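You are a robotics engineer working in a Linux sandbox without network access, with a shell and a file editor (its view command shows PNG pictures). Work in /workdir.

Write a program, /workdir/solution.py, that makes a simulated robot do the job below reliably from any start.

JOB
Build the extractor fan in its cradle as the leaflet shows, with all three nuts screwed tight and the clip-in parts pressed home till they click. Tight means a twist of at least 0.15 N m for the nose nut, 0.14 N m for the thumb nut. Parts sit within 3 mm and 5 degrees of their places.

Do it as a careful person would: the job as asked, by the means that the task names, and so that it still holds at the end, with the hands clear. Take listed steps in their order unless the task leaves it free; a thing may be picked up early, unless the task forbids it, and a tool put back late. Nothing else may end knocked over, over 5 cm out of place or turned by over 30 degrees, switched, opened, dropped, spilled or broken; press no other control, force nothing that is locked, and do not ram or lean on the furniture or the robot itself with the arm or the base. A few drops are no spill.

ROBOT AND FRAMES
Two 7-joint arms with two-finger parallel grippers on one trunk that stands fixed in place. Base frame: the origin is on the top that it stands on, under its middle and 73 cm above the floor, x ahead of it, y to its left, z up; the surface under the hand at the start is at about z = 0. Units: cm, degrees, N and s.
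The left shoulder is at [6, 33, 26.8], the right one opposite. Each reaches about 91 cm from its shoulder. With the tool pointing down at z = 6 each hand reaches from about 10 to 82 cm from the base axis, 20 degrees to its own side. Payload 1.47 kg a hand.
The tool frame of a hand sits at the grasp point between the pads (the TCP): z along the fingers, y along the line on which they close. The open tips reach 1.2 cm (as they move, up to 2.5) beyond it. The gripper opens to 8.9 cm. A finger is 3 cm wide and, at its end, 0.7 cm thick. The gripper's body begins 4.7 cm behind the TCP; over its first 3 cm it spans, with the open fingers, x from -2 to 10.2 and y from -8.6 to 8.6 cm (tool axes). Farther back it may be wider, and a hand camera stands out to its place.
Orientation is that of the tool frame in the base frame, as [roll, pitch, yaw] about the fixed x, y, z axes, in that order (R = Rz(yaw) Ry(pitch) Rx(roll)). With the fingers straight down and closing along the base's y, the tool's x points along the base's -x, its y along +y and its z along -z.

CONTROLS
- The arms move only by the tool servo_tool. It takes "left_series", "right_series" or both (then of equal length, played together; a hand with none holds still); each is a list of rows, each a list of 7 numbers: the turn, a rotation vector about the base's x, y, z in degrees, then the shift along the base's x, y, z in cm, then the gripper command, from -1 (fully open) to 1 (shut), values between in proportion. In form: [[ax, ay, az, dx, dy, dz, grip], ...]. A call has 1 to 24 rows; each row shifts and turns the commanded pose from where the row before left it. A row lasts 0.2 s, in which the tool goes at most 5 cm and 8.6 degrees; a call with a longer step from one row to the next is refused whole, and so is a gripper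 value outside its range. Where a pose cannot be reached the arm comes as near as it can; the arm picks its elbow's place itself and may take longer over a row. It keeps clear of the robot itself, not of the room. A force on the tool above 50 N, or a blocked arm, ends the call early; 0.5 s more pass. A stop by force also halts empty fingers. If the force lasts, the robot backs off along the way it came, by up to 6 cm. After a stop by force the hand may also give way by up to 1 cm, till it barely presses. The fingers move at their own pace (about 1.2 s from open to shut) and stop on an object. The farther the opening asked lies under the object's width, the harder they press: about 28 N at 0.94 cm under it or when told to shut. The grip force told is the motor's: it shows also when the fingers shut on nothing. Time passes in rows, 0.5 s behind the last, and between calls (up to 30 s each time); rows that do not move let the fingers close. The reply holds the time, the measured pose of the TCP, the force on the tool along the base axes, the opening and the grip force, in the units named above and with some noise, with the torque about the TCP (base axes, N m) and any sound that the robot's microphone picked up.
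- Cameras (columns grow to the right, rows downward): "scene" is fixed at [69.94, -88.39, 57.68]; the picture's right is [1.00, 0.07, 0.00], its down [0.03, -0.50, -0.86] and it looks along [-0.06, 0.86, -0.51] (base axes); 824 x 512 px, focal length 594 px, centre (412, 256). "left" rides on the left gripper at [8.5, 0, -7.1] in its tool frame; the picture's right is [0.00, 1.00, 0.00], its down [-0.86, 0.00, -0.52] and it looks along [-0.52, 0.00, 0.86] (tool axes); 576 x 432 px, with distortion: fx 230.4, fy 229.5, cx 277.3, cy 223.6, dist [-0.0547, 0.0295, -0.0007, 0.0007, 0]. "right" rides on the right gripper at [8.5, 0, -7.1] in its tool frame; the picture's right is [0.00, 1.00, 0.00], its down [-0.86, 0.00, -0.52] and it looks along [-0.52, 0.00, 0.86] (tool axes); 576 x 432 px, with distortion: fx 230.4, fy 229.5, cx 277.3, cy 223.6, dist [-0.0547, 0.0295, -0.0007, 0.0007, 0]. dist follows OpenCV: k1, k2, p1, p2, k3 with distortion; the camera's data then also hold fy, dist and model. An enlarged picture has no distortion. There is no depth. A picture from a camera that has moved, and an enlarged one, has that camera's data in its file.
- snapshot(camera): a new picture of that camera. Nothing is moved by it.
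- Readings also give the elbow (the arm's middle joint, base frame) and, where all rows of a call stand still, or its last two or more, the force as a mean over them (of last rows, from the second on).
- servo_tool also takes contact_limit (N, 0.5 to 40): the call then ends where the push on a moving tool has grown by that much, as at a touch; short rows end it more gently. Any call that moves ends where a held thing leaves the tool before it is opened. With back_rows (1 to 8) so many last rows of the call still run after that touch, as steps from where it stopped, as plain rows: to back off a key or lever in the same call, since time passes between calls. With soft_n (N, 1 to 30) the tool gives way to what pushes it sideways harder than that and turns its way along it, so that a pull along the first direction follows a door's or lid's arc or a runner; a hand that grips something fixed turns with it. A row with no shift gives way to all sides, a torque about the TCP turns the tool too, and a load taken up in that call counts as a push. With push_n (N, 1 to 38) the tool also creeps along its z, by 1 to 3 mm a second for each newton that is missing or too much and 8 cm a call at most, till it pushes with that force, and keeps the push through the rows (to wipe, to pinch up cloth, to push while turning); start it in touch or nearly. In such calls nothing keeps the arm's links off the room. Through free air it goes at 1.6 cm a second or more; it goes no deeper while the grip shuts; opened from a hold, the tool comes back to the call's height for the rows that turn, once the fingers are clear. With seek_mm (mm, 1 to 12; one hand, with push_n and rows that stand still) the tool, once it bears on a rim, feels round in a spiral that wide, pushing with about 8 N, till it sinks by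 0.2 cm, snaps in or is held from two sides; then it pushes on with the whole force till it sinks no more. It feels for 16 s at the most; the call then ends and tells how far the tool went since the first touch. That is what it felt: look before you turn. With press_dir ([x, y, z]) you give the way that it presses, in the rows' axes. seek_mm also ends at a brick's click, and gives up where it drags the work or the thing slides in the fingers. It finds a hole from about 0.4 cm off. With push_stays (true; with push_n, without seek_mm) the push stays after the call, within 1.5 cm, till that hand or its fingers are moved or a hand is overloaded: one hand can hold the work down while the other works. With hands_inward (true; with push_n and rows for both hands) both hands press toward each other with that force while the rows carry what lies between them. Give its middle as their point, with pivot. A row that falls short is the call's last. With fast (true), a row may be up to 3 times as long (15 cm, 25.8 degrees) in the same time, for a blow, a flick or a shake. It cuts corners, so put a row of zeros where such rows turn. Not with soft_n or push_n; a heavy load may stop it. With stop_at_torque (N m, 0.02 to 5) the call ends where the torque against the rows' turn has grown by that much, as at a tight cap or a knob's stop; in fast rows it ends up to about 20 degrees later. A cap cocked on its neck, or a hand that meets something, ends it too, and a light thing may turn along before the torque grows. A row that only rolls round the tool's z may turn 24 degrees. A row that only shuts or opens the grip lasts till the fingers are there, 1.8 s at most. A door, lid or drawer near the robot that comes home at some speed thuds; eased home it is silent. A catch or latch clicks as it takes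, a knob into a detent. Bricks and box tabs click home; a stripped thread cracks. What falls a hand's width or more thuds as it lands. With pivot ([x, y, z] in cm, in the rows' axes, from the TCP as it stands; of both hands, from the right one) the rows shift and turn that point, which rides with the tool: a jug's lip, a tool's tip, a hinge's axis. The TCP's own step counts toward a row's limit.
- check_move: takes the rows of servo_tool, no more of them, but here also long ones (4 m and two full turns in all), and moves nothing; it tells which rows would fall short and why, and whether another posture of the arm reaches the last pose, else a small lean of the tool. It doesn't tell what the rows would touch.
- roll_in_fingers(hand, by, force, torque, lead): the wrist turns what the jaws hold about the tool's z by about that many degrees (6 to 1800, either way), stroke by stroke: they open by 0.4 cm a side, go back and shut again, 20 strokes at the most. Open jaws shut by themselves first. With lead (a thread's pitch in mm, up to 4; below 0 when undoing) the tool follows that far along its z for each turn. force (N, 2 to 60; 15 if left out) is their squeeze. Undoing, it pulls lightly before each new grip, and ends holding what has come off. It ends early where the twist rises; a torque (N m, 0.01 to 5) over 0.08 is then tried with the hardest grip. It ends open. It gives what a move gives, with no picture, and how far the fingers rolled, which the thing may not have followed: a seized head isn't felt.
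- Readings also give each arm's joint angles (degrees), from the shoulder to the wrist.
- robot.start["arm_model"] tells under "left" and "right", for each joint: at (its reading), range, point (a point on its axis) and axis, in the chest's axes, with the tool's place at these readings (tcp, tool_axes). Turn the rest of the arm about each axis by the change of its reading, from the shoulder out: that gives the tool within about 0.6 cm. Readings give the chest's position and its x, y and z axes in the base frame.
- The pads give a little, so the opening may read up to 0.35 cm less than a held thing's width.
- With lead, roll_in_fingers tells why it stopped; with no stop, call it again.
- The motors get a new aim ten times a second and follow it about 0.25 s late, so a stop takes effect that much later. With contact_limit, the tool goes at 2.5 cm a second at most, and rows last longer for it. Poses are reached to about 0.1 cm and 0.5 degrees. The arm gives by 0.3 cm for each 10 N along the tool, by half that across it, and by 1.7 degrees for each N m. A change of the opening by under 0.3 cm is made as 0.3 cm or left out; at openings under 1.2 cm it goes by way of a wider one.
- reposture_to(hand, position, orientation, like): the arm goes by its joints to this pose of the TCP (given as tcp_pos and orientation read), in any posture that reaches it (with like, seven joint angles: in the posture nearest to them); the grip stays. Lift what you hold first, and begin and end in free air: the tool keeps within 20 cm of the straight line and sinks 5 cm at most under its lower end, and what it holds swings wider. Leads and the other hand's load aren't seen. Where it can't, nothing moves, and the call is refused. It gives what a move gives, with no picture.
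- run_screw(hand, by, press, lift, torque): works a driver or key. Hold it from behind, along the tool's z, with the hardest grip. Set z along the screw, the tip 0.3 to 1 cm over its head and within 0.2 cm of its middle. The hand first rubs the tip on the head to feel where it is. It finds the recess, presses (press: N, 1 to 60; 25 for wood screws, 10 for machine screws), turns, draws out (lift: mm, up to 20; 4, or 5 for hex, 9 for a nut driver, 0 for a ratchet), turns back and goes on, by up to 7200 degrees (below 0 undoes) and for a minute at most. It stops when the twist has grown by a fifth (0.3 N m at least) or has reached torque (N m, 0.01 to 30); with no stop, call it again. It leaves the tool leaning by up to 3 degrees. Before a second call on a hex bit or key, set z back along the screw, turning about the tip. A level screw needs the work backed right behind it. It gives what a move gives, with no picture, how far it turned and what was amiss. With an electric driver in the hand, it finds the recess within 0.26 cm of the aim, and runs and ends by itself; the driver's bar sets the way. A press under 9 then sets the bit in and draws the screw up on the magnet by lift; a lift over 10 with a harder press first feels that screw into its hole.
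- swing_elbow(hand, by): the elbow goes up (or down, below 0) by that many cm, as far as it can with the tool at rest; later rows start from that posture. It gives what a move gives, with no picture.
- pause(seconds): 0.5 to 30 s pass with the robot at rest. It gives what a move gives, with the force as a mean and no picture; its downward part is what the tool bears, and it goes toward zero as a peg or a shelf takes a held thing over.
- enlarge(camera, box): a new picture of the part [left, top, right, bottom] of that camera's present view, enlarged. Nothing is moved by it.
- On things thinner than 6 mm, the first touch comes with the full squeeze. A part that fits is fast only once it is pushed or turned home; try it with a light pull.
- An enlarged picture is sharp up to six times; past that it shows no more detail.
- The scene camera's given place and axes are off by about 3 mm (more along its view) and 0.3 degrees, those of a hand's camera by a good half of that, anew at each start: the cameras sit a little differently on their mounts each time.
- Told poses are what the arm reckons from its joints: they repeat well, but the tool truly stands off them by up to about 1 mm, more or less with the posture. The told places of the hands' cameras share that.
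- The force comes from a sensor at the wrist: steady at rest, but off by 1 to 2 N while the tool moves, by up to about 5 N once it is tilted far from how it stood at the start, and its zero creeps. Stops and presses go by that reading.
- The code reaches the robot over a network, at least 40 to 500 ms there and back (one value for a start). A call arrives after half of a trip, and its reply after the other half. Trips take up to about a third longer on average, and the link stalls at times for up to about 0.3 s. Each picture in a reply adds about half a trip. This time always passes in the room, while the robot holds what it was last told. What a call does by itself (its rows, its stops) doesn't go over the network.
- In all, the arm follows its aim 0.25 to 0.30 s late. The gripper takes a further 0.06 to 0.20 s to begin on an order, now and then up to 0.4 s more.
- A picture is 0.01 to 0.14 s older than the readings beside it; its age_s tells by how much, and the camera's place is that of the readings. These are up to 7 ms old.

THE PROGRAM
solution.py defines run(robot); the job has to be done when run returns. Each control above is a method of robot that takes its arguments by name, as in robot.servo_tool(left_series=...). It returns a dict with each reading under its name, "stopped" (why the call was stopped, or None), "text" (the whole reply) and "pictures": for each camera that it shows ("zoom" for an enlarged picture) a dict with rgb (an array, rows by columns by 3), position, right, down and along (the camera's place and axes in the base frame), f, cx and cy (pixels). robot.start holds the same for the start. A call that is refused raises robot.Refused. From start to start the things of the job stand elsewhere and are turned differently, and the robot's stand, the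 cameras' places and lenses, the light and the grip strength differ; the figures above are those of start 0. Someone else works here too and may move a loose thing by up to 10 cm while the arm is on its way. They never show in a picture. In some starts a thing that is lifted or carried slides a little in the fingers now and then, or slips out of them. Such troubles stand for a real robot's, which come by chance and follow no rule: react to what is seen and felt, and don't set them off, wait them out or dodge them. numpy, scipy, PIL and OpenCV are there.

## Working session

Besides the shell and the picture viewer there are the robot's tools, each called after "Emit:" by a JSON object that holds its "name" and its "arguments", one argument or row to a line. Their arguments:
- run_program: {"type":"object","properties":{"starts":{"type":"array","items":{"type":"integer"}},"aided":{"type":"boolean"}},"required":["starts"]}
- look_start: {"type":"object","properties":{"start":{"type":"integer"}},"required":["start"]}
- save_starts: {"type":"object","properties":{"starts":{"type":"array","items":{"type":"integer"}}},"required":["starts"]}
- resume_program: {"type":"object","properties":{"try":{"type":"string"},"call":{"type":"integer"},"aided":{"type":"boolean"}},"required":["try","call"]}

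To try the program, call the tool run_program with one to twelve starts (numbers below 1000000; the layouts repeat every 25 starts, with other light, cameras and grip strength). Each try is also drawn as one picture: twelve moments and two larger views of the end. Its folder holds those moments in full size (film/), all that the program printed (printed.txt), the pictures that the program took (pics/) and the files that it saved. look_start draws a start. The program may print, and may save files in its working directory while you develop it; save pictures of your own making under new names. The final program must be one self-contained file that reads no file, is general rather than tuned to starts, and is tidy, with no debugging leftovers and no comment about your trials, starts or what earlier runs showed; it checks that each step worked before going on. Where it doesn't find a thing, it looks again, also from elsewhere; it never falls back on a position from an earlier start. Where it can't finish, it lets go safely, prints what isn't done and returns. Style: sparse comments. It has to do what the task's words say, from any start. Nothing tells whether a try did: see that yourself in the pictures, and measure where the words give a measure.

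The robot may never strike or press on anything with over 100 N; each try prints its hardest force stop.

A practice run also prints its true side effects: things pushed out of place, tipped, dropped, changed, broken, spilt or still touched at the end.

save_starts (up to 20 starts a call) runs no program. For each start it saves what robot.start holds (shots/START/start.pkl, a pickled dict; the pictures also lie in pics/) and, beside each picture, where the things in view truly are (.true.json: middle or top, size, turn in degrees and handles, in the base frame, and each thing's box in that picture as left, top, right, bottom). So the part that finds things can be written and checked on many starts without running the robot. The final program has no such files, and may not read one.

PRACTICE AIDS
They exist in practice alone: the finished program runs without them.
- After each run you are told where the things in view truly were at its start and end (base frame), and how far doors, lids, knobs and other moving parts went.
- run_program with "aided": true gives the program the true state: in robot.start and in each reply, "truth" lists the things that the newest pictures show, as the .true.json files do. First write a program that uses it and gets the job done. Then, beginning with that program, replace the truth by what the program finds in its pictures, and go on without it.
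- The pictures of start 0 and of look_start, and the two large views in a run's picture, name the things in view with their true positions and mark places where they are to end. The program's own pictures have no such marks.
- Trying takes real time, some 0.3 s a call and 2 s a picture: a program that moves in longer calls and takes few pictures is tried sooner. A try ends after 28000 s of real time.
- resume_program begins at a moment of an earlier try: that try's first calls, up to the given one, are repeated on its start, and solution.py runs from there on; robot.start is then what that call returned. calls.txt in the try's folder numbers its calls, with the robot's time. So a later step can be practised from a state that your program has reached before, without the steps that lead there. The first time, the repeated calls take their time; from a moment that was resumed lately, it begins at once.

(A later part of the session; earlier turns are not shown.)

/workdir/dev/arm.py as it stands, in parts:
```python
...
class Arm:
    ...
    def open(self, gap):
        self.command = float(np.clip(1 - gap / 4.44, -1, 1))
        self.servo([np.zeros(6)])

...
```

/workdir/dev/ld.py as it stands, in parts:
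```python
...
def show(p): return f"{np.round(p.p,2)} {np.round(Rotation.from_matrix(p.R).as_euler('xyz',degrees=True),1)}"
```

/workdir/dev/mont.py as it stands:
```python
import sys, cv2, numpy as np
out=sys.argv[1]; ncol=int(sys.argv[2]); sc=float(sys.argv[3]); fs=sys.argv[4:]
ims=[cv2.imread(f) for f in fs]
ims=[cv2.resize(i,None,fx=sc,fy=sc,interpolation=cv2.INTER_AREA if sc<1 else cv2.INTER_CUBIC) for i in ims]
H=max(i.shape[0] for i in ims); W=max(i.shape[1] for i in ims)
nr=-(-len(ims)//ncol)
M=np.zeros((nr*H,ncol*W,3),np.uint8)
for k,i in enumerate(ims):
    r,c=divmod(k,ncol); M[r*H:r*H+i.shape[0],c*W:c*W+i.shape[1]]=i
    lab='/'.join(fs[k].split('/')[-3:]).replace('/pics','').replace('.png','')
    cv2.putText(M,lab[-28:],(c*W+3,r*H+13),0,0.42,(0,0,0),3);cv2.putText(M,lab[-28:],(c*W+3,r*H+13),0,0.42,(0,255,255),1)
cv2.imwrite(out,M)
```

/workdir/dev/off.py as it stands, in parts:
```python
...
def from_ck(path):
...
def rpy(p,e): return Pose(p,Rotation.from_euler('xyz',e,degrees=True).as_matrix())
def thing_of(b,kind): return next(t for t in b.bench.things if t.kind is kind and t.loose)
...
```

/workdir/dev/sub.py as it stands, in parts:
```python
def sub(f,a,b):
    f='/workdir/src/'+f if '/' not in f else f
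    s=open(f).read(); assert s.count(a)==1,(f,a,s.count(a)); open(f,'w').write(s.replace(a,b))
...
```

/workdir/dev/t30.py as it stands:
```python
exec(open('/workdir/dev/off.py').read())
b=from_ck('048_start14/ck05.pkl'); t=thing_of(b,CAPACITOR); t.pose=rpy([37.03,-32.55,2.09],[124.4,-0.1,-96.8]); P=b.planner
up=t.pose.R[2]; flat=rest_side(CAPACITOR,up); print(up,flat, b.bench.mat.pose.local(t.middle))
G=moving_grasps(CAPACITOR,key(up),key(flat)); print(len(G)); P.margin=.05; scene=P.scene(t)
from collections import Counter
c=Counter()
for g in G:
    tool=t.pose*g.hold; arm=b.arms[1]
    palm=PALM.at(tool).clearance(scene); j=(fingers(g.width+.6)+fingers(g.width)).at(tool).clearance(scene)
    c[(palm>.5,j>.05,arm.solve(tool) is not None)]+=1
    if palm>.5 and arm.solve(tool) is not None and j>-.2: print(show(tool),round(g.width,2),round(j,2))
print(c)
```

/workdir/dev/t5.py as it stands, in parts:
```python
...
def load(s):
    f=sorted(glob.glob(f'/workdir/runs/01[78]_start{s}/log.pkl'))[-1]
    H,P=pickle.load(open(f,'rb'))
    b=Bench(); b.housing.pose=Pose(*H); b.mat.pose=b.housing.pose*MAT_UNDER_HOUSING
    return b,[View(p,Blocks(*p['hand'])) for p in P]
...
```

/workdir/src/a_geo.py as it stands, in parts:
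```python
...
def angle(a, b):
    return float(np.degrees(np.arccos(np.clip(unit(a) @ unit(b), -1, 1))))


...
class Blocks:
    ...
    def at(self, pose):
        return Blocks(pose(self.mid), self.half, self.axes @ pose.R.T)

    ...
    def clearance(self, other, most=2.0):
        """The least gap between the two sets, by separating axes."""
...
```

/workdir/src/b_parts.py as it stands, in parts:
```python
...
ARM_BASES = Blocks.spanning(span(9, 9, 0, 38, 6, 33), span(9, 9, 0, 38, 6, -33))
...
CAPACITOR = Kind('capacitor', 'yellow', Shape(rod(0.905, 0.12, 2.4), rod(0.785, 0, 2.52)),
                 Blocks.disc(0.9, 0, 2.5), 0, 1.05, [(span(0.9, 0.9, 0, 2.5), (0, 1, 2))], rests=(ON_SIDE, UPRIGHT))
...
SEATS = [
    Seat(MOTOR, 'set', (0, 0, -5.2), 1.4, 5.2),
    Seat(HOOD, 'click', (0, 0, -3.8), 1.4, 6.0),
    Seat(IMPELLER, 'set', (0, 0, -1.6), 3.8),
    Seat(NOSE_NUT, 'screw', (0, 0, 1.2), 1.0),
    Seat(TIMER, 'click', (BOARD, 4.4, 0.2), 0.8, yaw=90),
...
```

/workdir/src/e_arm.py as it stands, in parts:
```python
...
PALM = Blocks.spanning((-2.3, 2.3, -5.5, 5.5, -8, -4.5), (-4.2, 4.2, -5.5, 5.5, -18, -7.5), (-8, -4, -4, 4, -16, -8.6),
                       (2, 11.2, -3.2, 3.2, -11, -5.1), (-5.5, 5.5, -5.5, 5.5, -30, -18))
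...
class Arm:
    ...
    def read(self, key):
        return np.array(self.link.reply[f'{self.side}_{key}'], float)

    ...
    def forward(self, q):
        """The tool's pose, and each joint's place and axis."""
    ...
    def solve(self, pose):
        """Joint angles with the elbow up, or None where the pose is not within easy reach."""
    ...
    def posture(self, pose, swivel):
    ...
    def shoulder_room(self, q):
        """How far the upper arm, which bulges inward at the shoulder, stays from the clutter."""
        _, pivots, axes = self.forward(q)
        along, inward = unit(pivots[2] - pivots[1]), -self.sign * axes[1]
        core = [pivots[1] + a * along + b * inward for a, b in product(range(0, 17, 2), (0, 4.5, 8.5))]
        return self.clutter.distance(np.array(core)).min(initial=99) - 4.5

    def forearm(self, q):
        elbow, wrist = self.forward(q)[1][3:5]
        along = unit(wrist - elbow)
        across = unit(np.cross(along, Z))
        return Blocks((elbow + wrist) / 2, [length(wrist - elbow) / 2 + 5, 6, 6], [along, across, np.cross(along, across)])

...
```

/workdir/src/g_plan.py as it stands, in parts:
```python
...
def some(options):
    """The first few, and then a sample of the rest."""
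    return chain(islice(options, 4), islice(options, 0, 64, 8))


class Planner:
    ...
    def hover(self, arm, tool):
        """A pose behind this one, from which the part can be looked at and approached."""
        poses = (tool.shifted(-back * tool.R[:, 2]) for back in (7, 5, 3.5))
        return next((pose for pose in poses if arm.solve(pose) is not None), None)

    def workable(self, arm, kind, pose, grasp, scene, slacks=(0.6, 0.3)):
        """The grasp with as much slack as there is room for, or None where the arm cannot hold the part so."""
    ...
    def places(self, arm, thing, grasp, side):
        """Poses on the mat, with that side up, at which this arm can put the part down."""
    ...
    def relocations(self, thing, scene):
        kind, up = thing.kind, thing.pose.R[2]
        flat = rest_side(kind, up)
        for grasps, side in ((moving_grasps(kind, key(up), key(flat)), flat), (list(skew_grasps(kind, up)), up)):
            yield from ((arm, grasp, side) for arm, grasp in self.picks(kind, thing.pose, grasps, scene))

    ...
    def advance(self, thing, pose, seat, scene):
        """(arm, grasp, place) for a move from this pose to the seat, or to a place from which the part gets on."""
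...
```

```bash
cd /workdir && cat >> dev/t30.py <<'EOF'
seat=SEATS[5]
for P.margin in (.25,.05):
  scene=P.scene(t)
  for g in G:
    tool=t.pose*g.hold; arm=b.arms[1]; q=arm.solve(tool)
    if q is not None and PALM.at(tool).clearance(scene)>.5: print(show(tool),q.round(),P.hover(arm,tool) is not None, round(arm.forearm(q).clearance(scene),2), P.workable(arm,CAPACITOR,t.pose,g,scene) is not None)
  for arm,g,side in some(P.relocations(t,scene)):
    pl=list(islice(P.places(arm,t,g,side),60)); print(arm.side,show(t.pose*g.hold),round(g.width,2),len(pl),sum(bool(P.advance(t,p,seat,scene)) for p in pl[:5]))
c=Counter()
for g in G:
    tool=t.pose*g.hold
    q=[b.arms[1].posture(tool,s) for s in (0,-15,-30)]
    if angle(tool.R[:,2],-Z)<16 and abs(g.width-1.8)<.1: print(show(tool),[k is not None and round(b.arms[1].shoulder_room(k),1) for k in q], round(PALM.at(tool).clearance(scene),1), (tool([0,0,-24.5])-b.arms[1].shoulder).round())
EOF
python3 dev/t30.py | tail -n +11 | head -70
```

```text
[ 35.49 -32.36   3.68] [179.9  -0.4  -6.8] [  1.  -8.   0. 165.  -0.  23.   8.] True -1.62 False
[ 35.   -32.31   3.34] [179.9  -0.4  -6.8] [  1.  -8.   0. 166.  -0.  22.   9.] True -1.98 False
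[ 35.99 -32.42   4.02] [179.9  -0.4  -6.8] [  1.  -8.   0. 164.  -0.  24.   8.] True -1.26 False
[ 34.51 -32.25   3.  ] [179.9  -0.4  -6.8] [  2.  -8.   0. 167.  -0.  21.   9.] True -2.33 False
[ 35.49 -32.36   3.98] [179.9  -0.4  -6.8] [  1.  -9.   0. 165.  -0.  24.   8.] True -1.65 False
[ 35.   -32.3    3.64] [179.9  -0.4  -6.8] [  1.  -9.   0. 166.  -0.  23.   9.] True -2.02 False
[ 34.5  -32.25   3.3 ] [179.9  -0.4  -6.8] [  2.  -9.   0. 167.  -0.  22.   9.] True -2.38 False
[ 35.49 -32.36   3.68] [179.9  -0.4  -6.8] [  1.  -8.   0. 165.  -0.  23.   8.] True -1.62 False
[ 35.   -32.31   3.34] [179.9  -0.4  -6.8] [  1.  -8.   0. 166.  -0.  22.   9.] True -1.98 False
[ 35.99 -32.42   4.02] [179.9  -0.4  -6.8] [  1.  -8.   0. 164.  -0.  24.   8.] True -1.26 False
[ 34.51 -32.25   3.  ] [179.9  -0.4  -6.8] [  2.  -8.   0. 167.  -0.  21.   9.] True -2.33 False
[ 35.49 -32.36   3.98] [179.9  -0.4  -6.8] [  1.  -9.   0. 165.  -0.  24.   8.] True -1.65 False
[ 35.   -32.3    3.64] [179.9  -0.4  -6.8] [  1.  -9.   0. 166.  -0.  23.   9.] True -2.02 False
[ 34.5  -32.25   3.3 ] [179.9  -0.4  -6.8] [  2.  -9.   0. 167.  -0.  22.   9.] True -2.38 False
[ 35.42 -32.36   3.54] [-179.9   15.4  173.2] [False, False, False] 1.5 [23.  1.  0.]
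[ 35.42 -32.36   3.54] [179.9 -15.4  -6.8] [False, False, False] 0.8 [23.  1.  0.]
[ 34.98 -32.3    3.24] [-179.9   15.4  173.2] [False, False, False] 1.4 [23.  2.  0.]
[ 34.98 -32.3    3.24] [179.9 -15.4  -6.8] [False, False, False] 0.8 [23.  2.  0.]
[ 35.58 -32.37   3.71] [-179.9   10.4  173.2] [False, False, False] 1.5 [25.  1.  1.]
[ 35.13 -32.32   3.4 ] [-179.9   10.4  173.2] [False, False, False] 1.5 [25.  1.  1.]
[ 35.3  -32.34   3.54] [-179.9    5.4  173.2] [False, False, False] 1.5 [27.  1.  1.]
[ 35.58 -32.37   3.71] [179.9 -10.4  -6.8] [False, False, False] 1.1 [25.  1.  1.]
[ 35.13 -32.32   3.4 ] [179.9 -10.4  -6.8] [False, False, False] 0.9 [25.  1.  1.]
[ 35.49 -32.36   3.68] [-179.9    0.4  173.2] [False, False, False] 1.6 [29.  1.  1.]
[ 35.77 -32.4    3.87] [-179.9    5.4  173.2] [False, False, False] 1.6 [27.  1.  1.]
[ 35.3  -32.34   3.54] [179.9  -5.4  -6.8] [False, False, False] 1.7 [27.  1.  1.]
[ 34.55 -32.25   2.94] [-179.9   15.4  173.2] [False, False, False] 1.4 [22.  2. -0.]
[ 34.69 -32.27   3.09] [-179.9   10.4  173.2] [False, False, False] 1.5 [24.  1.  0.]
[ 34.84 -32.29   3.22] [-179.9    5.4  173.2] [False, False, False] 1.5 [27.  1.  1.]
[ 35.85 -32.41   3.83] [-179.9   15.4  173.2] [False, False, False] 1.5 [23.  1.  1.]
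[ 34.55 -32.25   2.94] [179.9 -15.4  -6.8] [False, False, False] 0.7 [22.  2. -0.]
[ 35.   -32.31   3.34] [-179.9    0.4  173.2] [False, False, False] 1.6 [29.  1.  1.]
[ 35.85 -32.41   3.83] [179.9 -15.4  -6.8] [False, False, False] 0.9 [23.  1.  1.]
[ 34.91 -32.29   3.53] [-179.9   15.4  173.2] [False, False, False] 1.4 [22.  2.  0.]
[ 35.49 -32.36   3.68] [179.9  -0.4  -6.8] [np.float64(5.3), np.float64(6.6), np.float64(7.6)] 2.0 [29.  1.  1.]
[ 34.69 -32.27   3.09] [179.9 -10.4  -6.8] [False, False, False] 0.8 [24.  1.  0.]
[ 35.77 -32.4    3.87] [179.9  -5.4  -6.8] [False, False, False] 2.0 [27.  1.  1.]
[ 34.91 -32.29   3.53] [179.9 -15.4  -6.8] [False, False, False] 0.8 [22.  2.  0.]
[ 34.84 -32.29   3.22] [179.9  -5.4  -6.8] [False, False, False] 1.2 [27.  1.  1.]
[ 35.99 -32.42   4.02] [-179.9    0.4  173.2] [False, False, False] 1.6 [30.  1.  2.]
[ 35.08 -32.31   3.69] [-179.9   10.4  173.2] [False, False, False] 1.5 [25.  1.  1.]
[ 35.34 -32.35   3.82] [-179.9   15.4  173.2] [False, False, False] 1.5 [23.  1.  1.]
[ 35.7  -32.39   3.8 ] [-179.9   -4.6  173.2] [False, False, False] 1.6 [32.  0.  1.]
[ 35.   -32.31   3.34] [179.9  -0.4  -6.8] [np.float64(5.3), np.float64(6.6), np.float64(7.6)] 2.0 [29.  1.  1.]
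[ 35.34 -32.35   3.82] [179.9 -15.4  -6.8] [False, False, False] 0.8 [23.  1.  1.]
[ 35.08 -32.31   3.69] [179.9 -10.4  -6.8] [False, False, False] 0.9 [25.  1.  1.]
[ 35.17 -32.33   3.43] [-179.9   -4.6  173.2] [False, False, False] 1.6 [31.  0.  1.]
[ 34.47 -32.24   3.23] [-179.9   15.4  173.2] [False, False, False] 1.4 [22.  2.  0.]
[ 35.28 -32.34   3.84] [-179.9    5.4  173.2] [False, False, False] 1.5 [27.  1.  1.]
[ 34.47 -32.24   3.23] [179.9 -15.4  -6.8] [False, False, False] 0.7 [22.  2.  0.]
[ 34.51 -32.25   3.  ] [-179.9    0.4  173.2] [False, False, False] 1.5 [28.  1.  1.]
[ 35.99 -32.42   4.02] [179.9  -0.4  -6.8] [np.float64(5.2), np.float64(6.6), np.float64(7.6)] 2.0 [30.  1.  2.]
[ 36.03 -32.43   4.02] [-179.9   10.4  173.2] [False, False, False] 1.5 [26.  1.  1.]
[ 34.37 -32.23   2.9 ] [-179.9    5.4  173.2] [False, False, False] 1.5 [26.  1.  0.]
[ 34.63 -32.26   3.38] [-179.9   10.4  173.2] [False, False, False] 1.5 [24.  1.  1.]
[ 34.23 -32.22   2.8 ] [-179.9   10.4  173.2] [False, False, False] 1.4 [24.  1.  0.]
[ 35.49 -32.36   3.98] [-179.9    0.4  173.2] [False, False, False] 1.6 [29.  1.  2.]
[ 36.03 -32.43   4.02] [179.9 -10.4  -6.8] [False, False, False] 1.7 [26.  1.  1.]
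[ 34.63 -32.26   3.38] [179.9 -10.4  -6.8] [False, False, False] 0.8 [24.  1.  1.]
[ 34.23 -32.22   2.8 ] [179.9 -10.4  -6.8] [False, False, False] 0.8 [24.  1.  0.]
[ 35.28 -32.34   3.84] [179.9  -5.4  -6.8] [False, False, False] 1.9 [27.  1.  1.]
[ 34.81 -32.28   3.52] [-179.9    5.4  173.2] [False, False, False] 1.5 [27.  1.  1.]
[ 34.37 -32.23   2.9 ] [179.9  -5.4  -6.8] [False, False, False] 0.9 [26.  1.  0.]
[ 35.   -32.3    3.64] [-179.9    0.4  173.2] [False, False, False] 1.6 [29.  1.  1.]
[ 35.93 -32.42   3.9 ] [-179.9   -9.6  173.2] [False, False, False] 1.7 [34.  0.  1.]
[ 34.05 -32.19   2.88] [-179.9   15.4  173.2] [False, False, False] 1.4 [22.  2. -0.]
[ 35.36 -32.35   3.51] [-179.9   -9.6  173.2] [False, False, False] 1.6 [33.  0.  1.]
[ 34.51 -32.25   3.  ] [179.9  -0.4  -6.8] [np.float64(5.3), np.float64(6.6), np.float64(7.6)] 1.8 [28.  1.  1.]
[ 34.05 -32.19   2.88] [179.9 -15.4  -6.8] [False, False, False] 0.7 [22.  2. -0.]
[ 34.65 -32.26   3.07] [-179.9   -4.6  173.2] [False, False, False] 1.6 [31.  1.  1.]
```

```bash
cd /workdir && cat > dev/t31.py <<'EOF'
exec(open('/workdir/dev/off.py').read())
b=from_ck('048_start14/ck05.pkl'); t=thing_of(b,CAPACITOR); t.pose=rpy([37.03,-32.55,2.09],[124.4,-0.1,-96.8]); P=b.planner
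arm=b.arms[1]; tool=rpy([35.49,-32.36,3.68],[179.9,-.4,-6.8]); q=arm.solve(tool); print(arm.forward(q)[1])
F=arm.forearm(q); print('bases',F.clearance(ARM_BASES,9),'clutter',[round(F.clearance(b.bench.clutter[i:i+1],9),1) for i in range(len(b.bench.clutter.mid))])
print(b.bench.clutter[:1].corners)
for sw in (0,-15,-30,15,30):
    q=arm.posture(tool,sw); print(sw,q is not None and (q.round(),arm.forearm(q).clearance(b.bench.clutter,9).round(1),arm.shoulder_room(q).round(1)))
print(b.link.robot.start['arm_model']['right']['range'])
EOF
python3 dev/t31.py
```

```text
[[  6.   -33.01  26.81]
 [  6.   -33.01  26.81]
 [  1.69 -33.11  55.79]
 [  6.88 -32.99  56.57]
 [ 27.72 -32.51  28.31]
 [ 27.72 -32.51  28.31]
 [ 35.39 -32.32  18.66]]
bases -1.6271172717548943 clutter [np.float64(4.1), np.float64(5.2), 9, 9, 9, 9, 9, 9, 9]
[[ 30.6  -26.67  -0.1 ]
 [ 15.49 -25.61  26.14]
 [ 33.57  15.83  -0.1 ]
 [ 18.46  16.89  26.14]
 [ 31.46 -26.73   0.4 ]
 [ 16.35 -25.67  26.64]
 [ 34.44  15.77   0.4 ]
 [ 19.32  16.83  26.64]]
0 (array([  1.,  -8.,   0., 165.,  -0.,  23.,   8.]), np.float64(4.1), np.float64(5.3))
-15 (array([ 15.,  -9., -15., 165.,  -6.,  23.,  12.]), np.float64(4.0), np.float64(6.6))
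-30 (array([ 28., -10., -30., 165., -12.,  24.,  17.]), np.float64(4.4), np.float64(7.6))
15 (array([-12.,  -9.,  15., 165.,   5.,  23.,   5.]), np.float64(4.2), np.float64(3.3))
30 (array([-26., -10.,  30., 165.,  11.,  24.,   0.]), np.float64(4.3), np.float64(1.3))
[[-175.0, 175.0], [-116.0, 118.0], [-175.0, 175.0], [-3.0, 181.0], [-175.0, 175.0], [-95.0, 178.0], [-175.0, 175.0]]
```

```bash
cd /workdir; grep -n "ARM_BASES\|forearm" src/*.py | cut -c1-170
```

```text
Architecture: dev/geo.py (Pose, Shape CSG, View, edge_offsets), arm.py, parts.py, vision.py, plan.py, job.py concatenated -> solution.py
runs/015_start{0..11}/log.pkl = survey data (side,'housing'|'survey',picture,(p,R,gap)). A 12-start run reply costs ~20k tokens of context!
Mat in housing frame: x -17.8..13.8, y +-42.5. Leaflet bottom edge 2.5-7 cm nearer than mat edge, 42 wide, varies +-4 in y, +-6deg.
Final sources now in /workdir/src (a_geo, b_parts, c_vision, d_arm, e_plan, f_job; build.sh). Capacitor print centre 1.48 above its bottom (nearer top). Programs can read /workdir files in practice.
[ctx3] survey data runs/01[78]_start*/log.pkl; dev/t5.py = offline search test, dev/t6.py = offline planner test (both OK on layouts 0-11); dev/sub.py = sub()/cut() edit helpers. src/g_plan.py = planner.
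[ctx4] batches run in parallel (~2.3 s real per sim s). dev/lg.py PREFIX [starts] = digest of logs. cfg key only=[seat indexes]. Hand-over dropped: flat slat is stood on end, then regrasped.
src/b_parts.py:77:ARM_BASES = Blocks.spanning(span(9, 9, 0, 38, 6, 33), span(9, 9, 0, 38, 6, -33))
src/d_bench.py:61:        return self.bodies(*without) + self.clutter + self.mat.body + table + ARM_BASES
src/e_arm.py:143:    def forearm(self, q):
src/f_job.py:82:                    if q is not None and (self.hand(arm).at(pose) + arm.forearm(q)).clearance(obstacles, 3) > 2.5:
src/g_plan.py:117:                if q is not None and self.hover(arm, tool) and arm.forearm(q).clearance(scene) > 1:
src/g_plan.py:246:                            and arm.forearm(arm.solve(tool)).clearance(scene) > 1)
```

```bash
cd /workdir && awk '/^== step 2/{p=1} /^== step 4/{p=0} p' runs/048_start10/log.txt | cut -c1-150 | head -30; ls runs/048_start10/ | grep "^k" | head -12; python3 - <<'EOF'
import glob,json
for f in sorted(glob.glob('runs/048_start10/pics/*_zoom.json'),key=lambda f:int(f.split('/')[-1].split('_')[0])):
    d=json.load(open(f)); n=int(f.split('/')[-1].split('_')[0])
    if 130<=n<=230: print(n,d['position'],d['f'])
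EOF
```

```text
== step 2 impeller call 122 t=231
  confirm impeller 0.82 1.0 [30.64 25.91  0.84] [ -4.  -12.2  26.3] [-0.02 -0.02 -0.03]
t=243 impeller right slack 0.6 lean 11 -> [44.24  4.46  1.19] [ 0.   0.  25.9]
  confirm impeller 0.85 0.79 [30.63 25.96  0.91] [ -4.1 -12.4  26.4] [-0.02  0.05  0.07]
  took impeller right 3.41 3.3
  hold 0.8 [-0.07  0.01 -0.01] [ 0.3  0.1 -0.6] | slid 0.83 [-0.01  0.01 -0.08] [ 0.4  0.1 -0.9]
  down [0.02 0.   0.02]
  confirm impeller 0.88 1.0 [44.28  4.48  1.22] [-0.   0.  26.2] [0.03 0.03 0.03]
t=281 impeller left slack 0.6 lean 0 -> None
  confirm impeller 0.89 1.0 [44.36  4.44  1.2 ] [ 0.   0.  26.1] [ 0.09 -0.05 -0.02]
  took impeller left 3.41 3.3
DROP impeller at 0.37 [47.5 -1.9 17.5]
TROUBLE the left arm was stopped on its way
found impeller  0.59 [47.46  6.72  1.2 ] [ 0.  -0.  28.6]
found impeller on fan 0.08 [ 50.79 -12.55   6.56] [-0.1 -0.1 -0.1]
found impeller  0.59 [47.46  6.75  1.2 ] [-0.  -0.  28.8]
t=410 impeller left slack 0.6 lean 0 -> None
  confirm impeller 0.52 1.0 [47.46  6.71  1.2 ] [-0.  -0.  28.2] [-0.   -0.03 -0.01]
TROUBLE the jaws met something on their way to the impeller
found impeller  0.55 [47.45  6.73  1.19] [-0.   0.  28.8]
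found impeller on fan 0.08 [ 50.8  -12.56   6.57] [-0.5  0.2  0.2]
found impeller  0.55 [47.48  6.72  1.2 ] [-0.  -0.  29.1]
t=516 impeller left slack 0.6 lean 0 -> None
  confirm impeller 0.55 1.0 [47.49  6.77  1.19] [-0.   0.  28.5] [ 0.04  0.04 -0.  ]
TROUBLE the jaws met something on their way to the impeller
found impeller  0.52 [47.45  6.74  1.19] [-0.  -0.  28.8]
found impeller on fan 0.08 [ 49.76 -12.52   5.63] [-0.4  4.6  0.9]
found impeller  0.52 [47.47  6.71  1.22] [-0.  -0.  29.1]
found impeller on fan 0.07 [ 49.75 -12.79   6.41] [ 2.8 -0.6 -0.2]
found impeller  0.51 [47.47  6.74  1.22] [ 0. -0. 29.]
k001_hold_motor.jpg
k002_base_housing.jpg
k003_verify_motor.jpg
k004_hold_hood.jpg
k005_base_housing.jpg
k006_hold_hood.jpg
k007_base_housing.jpg
k008_verify_hood.jpg
k009_verify_hood.jpg
k010_hold_impeller.jpg
k011_hold_module.jpg
k012_hold_module.jpg
135 [58.43, -12.26, 20.39] 1089.5
147 [58.65, -12.41, 21.04] 1127.3
151 [24.16, 42.81, 25.83] 675.7
154 [36.46, 8.95, 25.79] 803.4
162 [34.58, 29.43, 20.1] 718.6
172 [52.11, 8.35, 15.09] 591.7
177 [52.44, 8.76, 19.08] 726.6
182 [51.85, 8.23, 19.42] 726.6
198 [49.06, 8.64, 36.19] 480.1
201 [45.97, -12.58, 36.24] 483.8
204 [40.33, 25.89, 29.41] 560.6
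207 [54.37, -12.48, 29.38] 635.3
210 [43.12, 0.34, 39.51] 489.1
212 [52.42, -25.42, 39.55] 498.0
214 [45.24, -39.55, 36.22] 468.1
217 [25.28, -47.51, 36.18] 415.5
219 [68.25, -39.58, 36.19] 466.6
221 [48.2, -47.59, 36.23] 415.5
223 [68.3, -8.58, 36.21] 468.1
225 [48.31, -16.6, 36.21] 555.8
227 [45.31, -8.53, 36.16] 466.6
230 [25.3, -16.53, 36.19] 396.2
```

```bash
cd /workdir && python3 dev/mont.py /tmp/m.png 3 0.7 runs/048_start10/pics/{182,204,207}_zoom.png; python3 - <<'EOF'
import glob,re,collections
took=collections.Counter(); lost=collections.Counter()
for f in glob.glob('/workdir/runs/0[2-4]*_start*/log.txt'):
    last=None
    for l in open(f):
        m=re.match(r'  took (.*) (left|right) ',l)
        if m: last=m[1]; took[last]+=1
        if 'stopped:' in l and 'held thing' in l and last: lost[last,'swing' if 'reposture' in l else 'servo']+=1
for k in took: print(k,took[k],lost[k,'servo'],lost[k,'swing'])
EOF
```

```text
motor 114 3 1
hood 99 9 0
impeller 107 0 0
nose nut 106 2 0
timer module 240 4 2
wiring cover 80 2 2
capacitor 204 1 2
terminal block 184 2 4
front frame 84 3 1
thumb nut 193 14 5
pilot lens 77 0 0
slat 445 8 7
```

View /tmp/m.png

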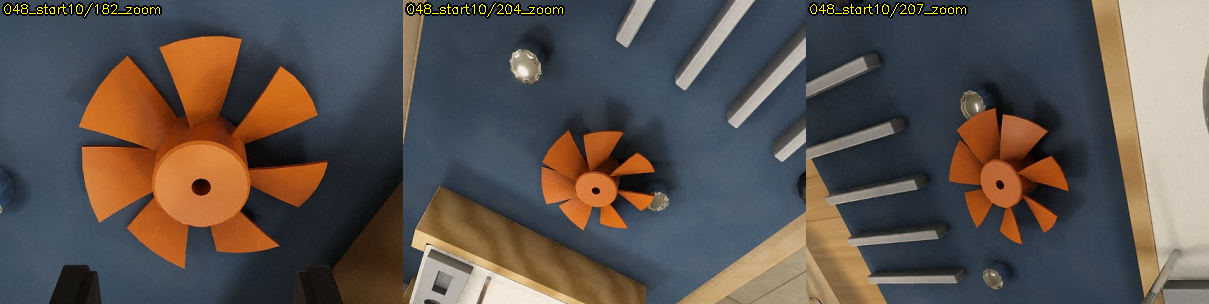

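```bash
cd /workdir && python3 - <<'EOF'
exec(open('/workdir/dev/sub.py').read())
sub('d_bench.py' if os.path.exists('/workdir/src/d_bench.py') and 0 else 'd_bench.py'," + self.mat.body + table + ARM_BASES"," + self.mat.body + table") if 0 else None
EOF
cat dev/sub.py; awk '/^== step 12/{p=1} p' runs/048_start16/log.txt | cut -c1-150 | head -150
```

```text
def sub(f,a,b):
    f='/workdir/src/'+f if '/' not in f else f
    s=open(f).read(); assert s.count(a)==1,(f,a,s.count(a)); open(f,'w').write(s.replace(a,b))
def cut(f,a,b,new):
    """replace from the start of a up to the start of b (b None: end of file)"""
    f='/workdir/src/'+f if '/' not in f else f
    s=open(f).read(); assert s.count(a)==1,(f,a,s.count(a)); i=s.index(a); j=s.index(b,i+1) if b else len(s)
    open(f,'w').write(s[:i]+new+s[j:])
== step 12 slat call 910 t=1504
t=1504 slat left slack 0.6 lean 0 -> None
  confirm slat 0.94 1.0 [44.33 27.46  1.19] [ 0.  -0.   0.2] [-0.   -0.    0.02]
  took slat left 0.94 0.9
DROP slat at 0.84 [60.8 -1.6 19.2]
TROUBLE the left arm was stopped on its way
found slat  0.15 [59.65  7.26  1.19] [ 0.  -0.  27.5]
found slat on fan 0.36 [60.76 -8.19 11.94] [  0.7  -5.8 179.6]
found slat  0.22 [ 38.23 -32.7   -1.35] [ -2.2 -32.    0. ]
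found slat on fan 0.51 [50.74 -7.25 11.15] [   0.4   18.1 -179.9]
found slat  0.21 [32.17 -3.19  6.48] [90.   0.  -1.9]
t=1793 slat left slack 0.6 lean 0 -> None
  confirm slat 0.95 1.0 [48.83 27.48  1.19] [ 0.  -0.   0.2] [0.01 0.01 0.01]
  took slat left 0.94 0.9
  hold 0.8 [ 0.   -0.04  0.  ] [ 0.   0.3 -0.4] | slid 0.68 [-0.   -0.05  0.73] [0.  0.3 0.1]
  base 0.88 [ 0.03 -0.12 -0.02] [ 0.08 -0.02  0.47]
TROUBLE the slat does not go in
  hold 0.83 [-0.  0. -0.] [-0.  -0.2  0.1] | slid 0.84 [ 0.  -0.   0.1] [-0.2 -1.6  0.1]
  down [ 0.04 -0.07  0.07]
  confirm slat 0.94 1.0 [ 43.41 -26.66   1.19] [   0.    -0.  -179.7] [-0.03 -0.08 -0.  ]
found slat  0.25 [57.48  1.14  7.19] [ 2.3 16.3 89.7]
found slat on fan 0.37 [60.77 -8.21 11.96] [  0.8  -4.6 179.5]
found slat  0.48 [ 32.15 -15.36   0.56] [-178.1   35.     1.7]
found slat on fan 0.39 [55.6  -7.28 11.77] [  0.6   1.4 179.8]
found slat  0.68 [ 32.18 -16.26   0.42] [  0.6 -12.4  -0.3]
t=2127 slat right slack 0.6 lean 0 -> None
  confirm slat 0.94 1.0 [ 43.29 -26.62   1.19] [ -0.   -0.  179.8] [-0.12  0.04  0.  ]
  took slat right 0.94 0.9
  hold 0.82 [0.  0.1 0. ] [-0.   0.2  0.5] | slid 0.85 [0.   0.1  0.19] [-0.  -1.2  0.5]
  base 0.82 [ 0.07 -0.03 -0.01] [-0.03  0.12 -0.05]
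TROUBLE the slat does not go in
  hold 0.83 [ 0.   -0.06  0.  ] [-0.   0.  -0.1] | slid 0.88 [ 0.   -0.06  0.1 ] [-0.   0.2 -0.1]
  down [0.02 0.05 0.04]
  confirm slat 0.95 1.0 [ 48.45 -26.39   1.19] [  0.    0.  -60.5] [ 0.06  0.06 -0.  ]
t=2185 slat right slack 0.6 lean 0 -> None
  confirm slat 0.95 1.0 [ 48.46 -26.43   1.19] [  0.   -0.  -60.5] [ 0.01 -0.04  0.  ]
  took slat right 0.94 0.9
  hold 0.87 [-0.    0.09 -0.  ] [-0.   0.   0.4] | slid 0.88 [-0.    0.08 -0.04] [-0.   0.3  0.4]
  base 0.83 [ 0.08 -0.06 -0.01] [-0.09  0.12 -0.05]
TROUBLE the slat does not go in
  hold 0.81 [-0.   -0.03 -0.  ] [-0.   0.1  0. ] | slid 0.89 [-0.   -0.03  0.  ] [0.  1.6 0. ]
  down [-0.01 -0.    0.14]
  confirm slat 0.95 1.0 [ 48.35 -26.46   1.19] [  0.    0.  -60.4] [-0.01  0.05 -0.  ]
t=2221 slat right slack 0.6 lean 0 -> None
  confirm slat 0.95 1.0 [ 48.35 -26.47   1.19] [  0.   -0.  -60.4] [-0.   -0.01 -0.  ]
  took slat right 0.94 0.9
  hold 0.85 [0.   0.08 0.  ] [-0.  -0.   0.4] | slid 0.86 [0.   0.09 0.06] [-0.  -0.5  0.5]
  base 0.84 [ 0.06 -0.02  0.  ] [-0.05  0.11 -0.07]
TROUBLE the slat does not go in
  hold 0.78 [ 0.   -0.06 -0.  ] [ 0.   0.1 -0. ] | slid 0.88 [-0.   -0.06 -0.16] [-0.   2.4 -0. ]
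  down [0.01 0.   0.18]
  confirm slat 0.94 1.0 [ 48.37 -26.51   1.19] [  0.    0.  -60.7] [-0.02 -0.02 -0.  ]
t=2259 slat right slack 0.6 lean 0 -> None
  confirm slat 0.95 1.0 [ 48.36 -26.51   1.19] [  0.   -0.  -60.7] [-0.01  0.    0.  ]
  took slat right 0.94 0.9
  hold 0.83 [ 0.    0.08 -0.  ] [ 0.  -0.2  0.1] | slid 0.89 [ 0.    0.11 -0.  ] [ 0.  -0.3  0.4]
  base 0.85 [ 0.08 -0.04 -0.  ] [-0.03  0.1  -0.08]
  lowered 0.19 of 0.7 [ 0.02 -0.02] [-0.2 -0.1  2.6] [-0.32  0.09  0.01]
   pushed 12 [60.44 -7.54 14.28] [0.  0.6 6.5] [-0.44  0.1   0.01]
   pushed 12 [60.44 -7.52 14.23] [ 0.5  0.8 10. ] [-0.65  0.11  0.01]
   pushed 12 [60.42 -7.54 14.22] [ 0.   0.5 11.4] [-0.67  0.12  0.01]
    ['heard: snap']
   wiggled [60.38 -7.5  14.1 ] [-0.3  0.7 10.4] [-0.56  0.04 -0.17]
  relaxed [60.39 -7.5  14.1 ] [3.  2.4 0.5]
  verify 0.89 [ 0.02 -0.01 -0.01] [-1.8  0.1  0. ] TRUE [60.4, -7.5, 11.6] yaw 90.0 tilt 0
== step 13 slat call 1232 t=2301
t=2301 slat left slack 0.6 lean 0 -> None
  confirm slat 0.95 1.0 [53.33 27.48  1.19] [ 0.  -0.   0.2] [-0.01 -0.    0.05]
  took slat left 0.86 0.9
  hold 0.81 [-0.   -0.06  0.  ] [-0.   0.1 -0.3] | slid 0.81 [ 0.   -0.06  0.26] [-0.  -1.3 -0.3]
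  base 0.81 [ 0.04 -0.13 -0.02] [ 0.05 -0.05  0.48]
  lowered 0.63 of 0.7 [ 0.06 -0.01] [-0.3  0.4  0.2] [ 0.13 -0.19  0.02]
   pushed 5 [57.98 -7.53 14.73] [-0.2  0.5  4. ] [-0.09 -0.14  0.05]
   wiggled [57.99 -7.38 14.47] [-1.   3.3  0.1] [ 0.19 -0.13 -0.04]
  firmer 0.3 [0.05 0.16] [-1.   1.4 -0.6]
   pushed 12 [57.92 -7.36 14.26] [ 0.7 -0.4  2.3] [ 0.26 -0.27 -0.07]
   pushed 12 [57.94 -7.37 14.23] [-1.2  1.2  9.3] [ 0.3  -0.09 -0.03]
   pushed 12 [57.95 -7.36 14.21] [-1.3  0.2 10. ] [ 0.25 -0.14 -0.03]
   pushed 12 [57.93 -7.33 14.19] [-1.7  1.3 11.3] [ 0.24 -0.18 -0.04]
    ['heard: snap']
   wiggled [57.9  -7.35 14.14] [-1.3  1.4 11.4] [ 0.21 -0.09 -0.09]
  relaxed [57.91 -7.35 14.14] [ 0.3  0.  -3.7]
  verify 0.9 [ 0.05 -0.05 -0.06] [ 2.1 -1.5 -0.3] TRUE [57.9, -7.5, 11.6] yaw -90.0 tilt 0
== step 14 slat call 1266 t=2359
t=2359 slat left slack 0.6 lean 0 -> None
  confirm slat 0.94 1.0 [57.85 27.5   1.19] [ 0.  -0.   0.2] [0.03 0.03 0.04]
  took slat left 0.97 0.9
  hold 0.83 [ 0.   -0.04  0.  ] [-0.   0.2 -0.4] | slid 0.81 [ 0.   -0.04  0.21] [ 0.  -1.3 -0.3]
  base 0.82 [ 0.05 -0.13  0.  ] [ 0.07 -0.03  0.52]
  lowered 0.6 of 0.7 [0.04 0.03] [0.3 0.5 0.4] [ 0.16 -0.1   0.01]
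   pushed 5 [55.48 -7.5  14.74] [-0.3  0.7  3.2] [-0.02 -0.18  0.01]
   pushed 5 [55.47 -7.49 14.72] [-0.3  0.8  3.9] [ 0.01 -0.17  0.04]
   wiggled [55.39 -7.43 14.42] [1.2 1.8 0.2] [ 0.12 -0.23  0.29]
  firmer 0.27 [-0.05  0.1 ] [1.7 2.  0.1]
   pushed 12 [55.41 -7.42 14.28] [1.9 1.  3.6] [ 0.14 -0.11  0.29]
   pushed 12 [55.41 -7.45 14.18] [1.1 1.4 8.2] [ 0.23 -0.18  0.11]
    ['heard: snap']
   pushed 12 [55.41 -7.38 14.11] [2.7 0.3 9.9] [ 0.37 -0.11  0.1 ]
  relaxed [55.41 -7.39 14.11] [ 2.7  1.5 -0.6]
  verify 0.92 [-0.02 -0.01 -0.02] [-0.8  0.3  0.5] TRUE [55.4, -7.6, 11.6] yaw -90.0 tilt 0
== step 15 slat call 1298 t=2407
t=2407 slat left slack 0.6 lean 0 -> None
  confirm slat 0.94 1.0 [62.33 27.49  1.18] [ 0.  -0.   0.2] [-0.01  0.    0.03]
  took slat left 0.94 0.9
  hold 0.83 [ 0.   -0.02  0.  ] [-0.   0.2 -0.3] | slid 0.7 [ 0.   -0.06  0.69] [ 0.   1.8 -0.1]
  base 0.82 [ 0.03 -0.16 -0.01] [ 0.1  -0.06  0.54]
  lowered 0.64 of 0.7 [ 0.07 -0.04] [-0.4  0.2  1.1] [ 0.11 -0.12 -0.01]
   pushed 5 [52.99 -7.58 14.77] [ 0.4 -0.8  2.4] [ 0.02 -0.16  0.05]
   pushed 5 [52.99 -7.57 14.75] [-0.9  0.6  5.8] [ 0.   -0.1   0.04]
   wiggled [52.94 -7.45 14.38] [-1.   3.4 -0.5] [ 0.22 -0.11 -0.03]
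  firmer 0.2 [-0.01  0.11] [-0.1  1.1 -0.8]
   pushed 12 [52.91 -7.43 14.24] [0.2 0.  3.6] [ 0.31 -0.05  0.01]
    ['heard: snap']
   pushed 12 [52.9  -7.38 14.11] [-0.2 -0.3  8.4] [ 0.67 -0.1   0.02]
  relaxed [52.89 -7.37 14.11] [ 3.2 -1.  -1. ]
  verify 0.93 [-0.05 -0.05 -0.07] [-0.3 -1.4  0.2] TRUE [52.9, -7.5, 11.6] yaw -90.0 tilt 0
== step 16 slat call 1329 t=2454
  confirm slat 0.68 1.0 [ 32.11 -16.18   0.23] [  0.5 -14.9  -0.3] [-0.08  0.07 -0.19]
TROUBLE no hand gets at the slat
found slat  0.44 [31.57 -1.5  -0.92] [ 0.1 14.7  0.8]
found slat on fan 0.68 [58.36 -7.47 12.56] [173.2  81.6 172.6]
found slat  0.34 [31.64  1.29 -1.04] [-1.4 13.2 -0.1]
  confirm slat 0.67 1.0 [58.45 -7.53 12.52] [179.5  75.8 178.9] [ 0.09 -0.06 -0.03]
TROUBLE no hand gets at the slat
found slat  0.2 [53.96  1.22  8.21] [-0.7  4.9 89.6]
found slat on fan 0.46 [50.34 -6.99 11.37] [   0.6    2.5 -180. ]
found slat  0.72 [ 31.94 -15.34  -0.06] [ 0.  -0.   0.7]
TROUBLE no hand gets at the slat
found slat  0.73 [ 32.54 -17.76   4.3 ] [ 1.5 15.8  1. ]
  confirm slat 0.34 1.0 [ 32.15 -17.79   4.13] [ 2.  16.3  0.6] [-0.39 -0.03 -0.17]
TROUBLE the slat is not where it was
found slat  0.29 [ 31.74 -15.08  -1.12] [-164.5   36.1    6.9]
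found slat on fan 0.72 [58.48 -7.04 12.02] [11.6 76.2 11.9]
  confirm slat 0.6 0.0 [58.45 -8.82 11.7 ] [11.9 80.6 12.4] [-0.03 -1.77 -0.32]
TROUBLE the slat is not where it was
found slat  0.18 [55.14  8.43  1.7 ] [-169.4   78.5 -150.8]
found slat on fan 0.0 [60.45 -7.62 10.93] [  0.8   1.8 179.5]
found slat  0.25 [30.43 -8.9  -1.93] [160.9  76.  160.4]
found slat on fan 0.73 [53.8  -7.5  12.79] [-172.9   89.7 -173.6]
t=3072 slat right slack 0.6 lean 0 -> [ 47.99 -25.8    1.64] [60.7 90.   0. ]
  confirm slat 0.82 0.32 [53.47 -5.61 12.74] [80.7 88.5 80.1] [-0.33  1.89 -0.04]
GAVE UP slat the slat is not where it was
```

```bash
cd /workdir && python3 - <<'EOF'
import glob,json
for run,lo in (('048_start16',0),):
  L=[]
  for f in sorted(glob.glob(f'runs/{run}/pics/*_zoom.json'),key=lambda f:int(f.split('/')[-1].split('_')[0])):
    d=json.load(open(f)); n=int(f.split('/')[-1].split('_')[0])
    if abs(d['position'][2]-39.5)<.3: L.append(n)
  print(L)
EOF
ls runs/048_start16/film | tail -4
```

```text
[994, 996, 999, 1002, 1035, 1037, 1109, 1111, 1114, 1117, 1150, 1152, 1414, 1416, 1468, 1470, 1473, 1476, 1521, 1523, 1539, 1541, 1545, 1548, 1580, 1582]
08_1625s.png
09_2028s.png
10_2795s.png
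11_3093s.png
```

```bash
cd /workdir && python3 dev/mont.py /tmp/m.png 4 0.7 runs/048_start16/pics/{994,996,999,1002,1414,1416,1580,1582}_zoom.png
```

```text
(no output)
```

View /tmp/m.png

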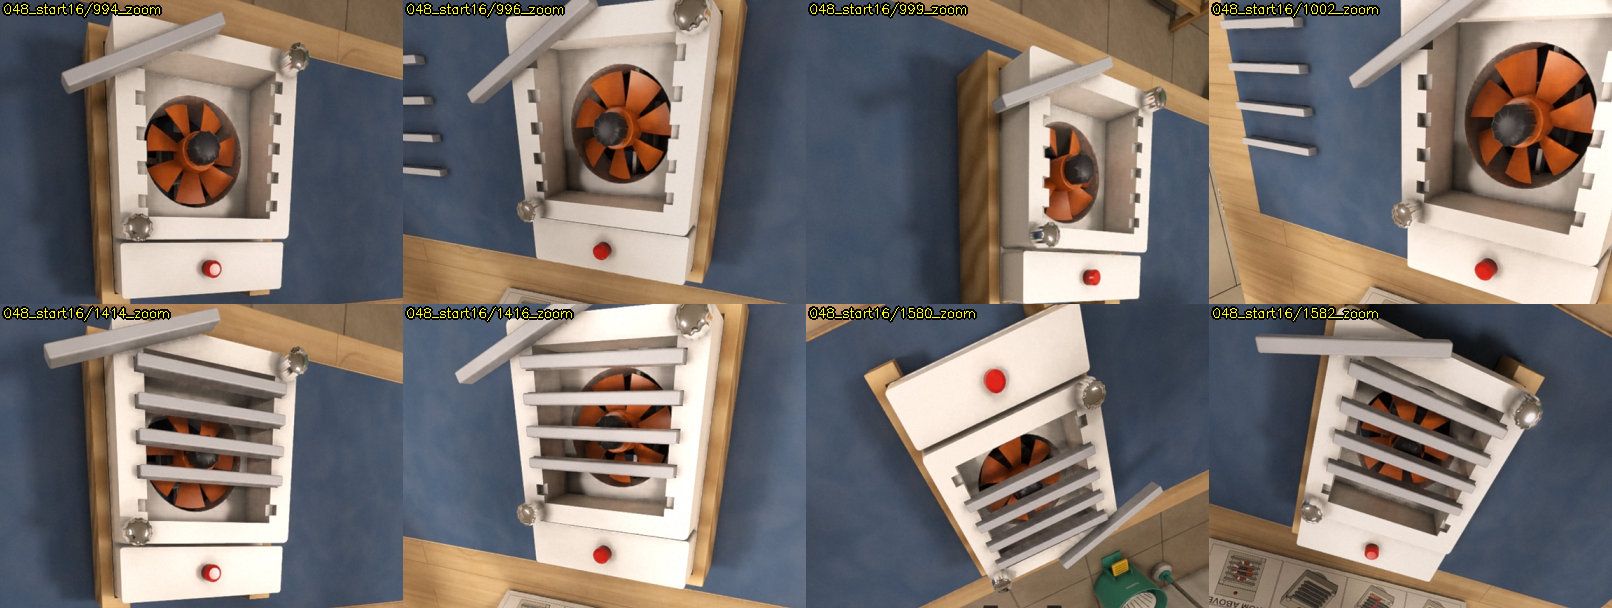

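```bash
cd /workdir && cat > dev/fanpics.py <<'EOF'
import glob,json,sys
for run in sys.argv[1:]:
  L=[]
  for f in sorted(glob.glob(f'/workdir/runs/{run}/pics/*_zoom.json'),key=lambda f:int(f.split('/')[-1].split('_')[0])):
    d=json.load(open(f)); n=int(f.split('/')[-1].split('_')[0])
    if abs(d['position'][2]-39.5)<.3: L.append(n)
  print(run,L)
EOF
python3 dev/fanpics.py 048_start0 048_start4 048_start14; cat dev/t25.py
```

```text
048_start0 [120, 122, 182, 184, 245, 247, 291, 293, 348, 350, 416, 419, 517, 519, 576, 578, 612, 614, 655, 657, 690, 692, 740, 742, 775, 778, 1432, 1434, 1466, 1468, 1511, 1513, 1546, 1548, 1594, 1596, 1628, 1630, 1674, 1676, 1708, 1710, 1754, 1756, 1788, 1790, 1976, 1978, 2130, 2132, 2135, 2138, 2170, 2172]
048_start4 [91, 93, 254, 256, 802, 804]
048_start14 [513, 515, 597, 599, 862, 864, 893, 895, 944, 946, 975, 977, 1026, 1028, 1056, 1058, 1102, 1104, 1132, 1134, 1241, 1243]
exec(open("/workdir/dev/vw2.py").read().split("\nif __name__")[0])
import time, warnings; warnings.simplefilter('ignore')
def nums_of(run): return sorted(int(f.split('/')[-1].split('_')[0]) for f in glob.glob(f'/workdir/runs/{run}/pics/*_zoom.png'))
def fan_pairs(run,b,skip=20):
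    """consecutive pictures whose cameras are ~33 cm over the housing, looking at it"""
    N=nums_of(run)[skip:]; out=[]; c=b.bench.housing.pose([-2.5,0,2])
    ok=[]
    for n in N:
        d=json.load(open(f'/workdir/runs/{run}/pics/{n:03d}_zoom.json')); ok.append(abs(d['position'][2]-c[2]-30.4)<0.7)
    return [(N[i],N[i+1]) for i in range(len(N)-1) if ok[i] and ok[i+1]]
def show_search(tag,b,t,V,fan):
    t0=time.time(); p,s=b.bench.search(t,V,fan); print(tag,t.kind.name,len(V),round(s,2),p and show(p),p and np.round(p(t.kind.middle),1),f'{time.time()-t0:.0f}s',flush=True)
if __name__=='__main__':
    b=from_ck('044_start68/ck08.pkl'); t=thing_of(b,FRAME); t.forget(); run='045_start68'
    for lo,hi in fan_pairs(run,b,0)[:3]: show_search('on fan',b,t,views_of(run,b,lo,hi),True)
    show_search('absent',b,t,views_of(run,b,617,619),False); show_search('absent',b,t,views_of(run,b,631,655),False)
    N=nums_of(run); show_search('absent',b,t,views_of(run,b,N[N.index(663)],N[N.index(663)+15]),False)
    run='044_start68'; calls=[int(l.split()[0]) for l in open(f'/workdir/runs/{run}/calls.txt') if 'enlarge' in l]; N=nums_of(run)
    for lo,hi in ((562,564),(570,592)): show_search('cradle',b,t,views_of(run,b,N[calls.index(lo)],N[[i for i,c in enumerate(calls) if c<=hi][-1]]),False)
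    show_search('absent fan',b,t,views_of(run,b,*fan_pairs(run,b)[0]),True)
    for run,ck in (('043_start38',16),('044_start61',10),('044_start60',7)):
        b=from_ck(f'{run}/ck{ck:02d}.pkl'); P=fan_pairs(run,b); print(run,len(P))
        if not P: continue
        V=views_of(run,b,*P[0])
        for t in b.bench.things:
            if t.kind in LARGE and (not t.loose or t.kind is not SLAT or t is thing_of(b,SLAT)):
                old=t.pose; t.forget(); show_search(('absent' if t.loose else f'seated {np.round(t.last_seen,1)}'),b,t,V,True); t.pose=old
```

```bash
cd /workdir && python3 dev/mont.py /tmp/m.png 4 0.7 runs/048_start0/pics/{120,122,1432,1434,1466,1468,2130,2132}_zoom.png
```

```text
(no output)
```

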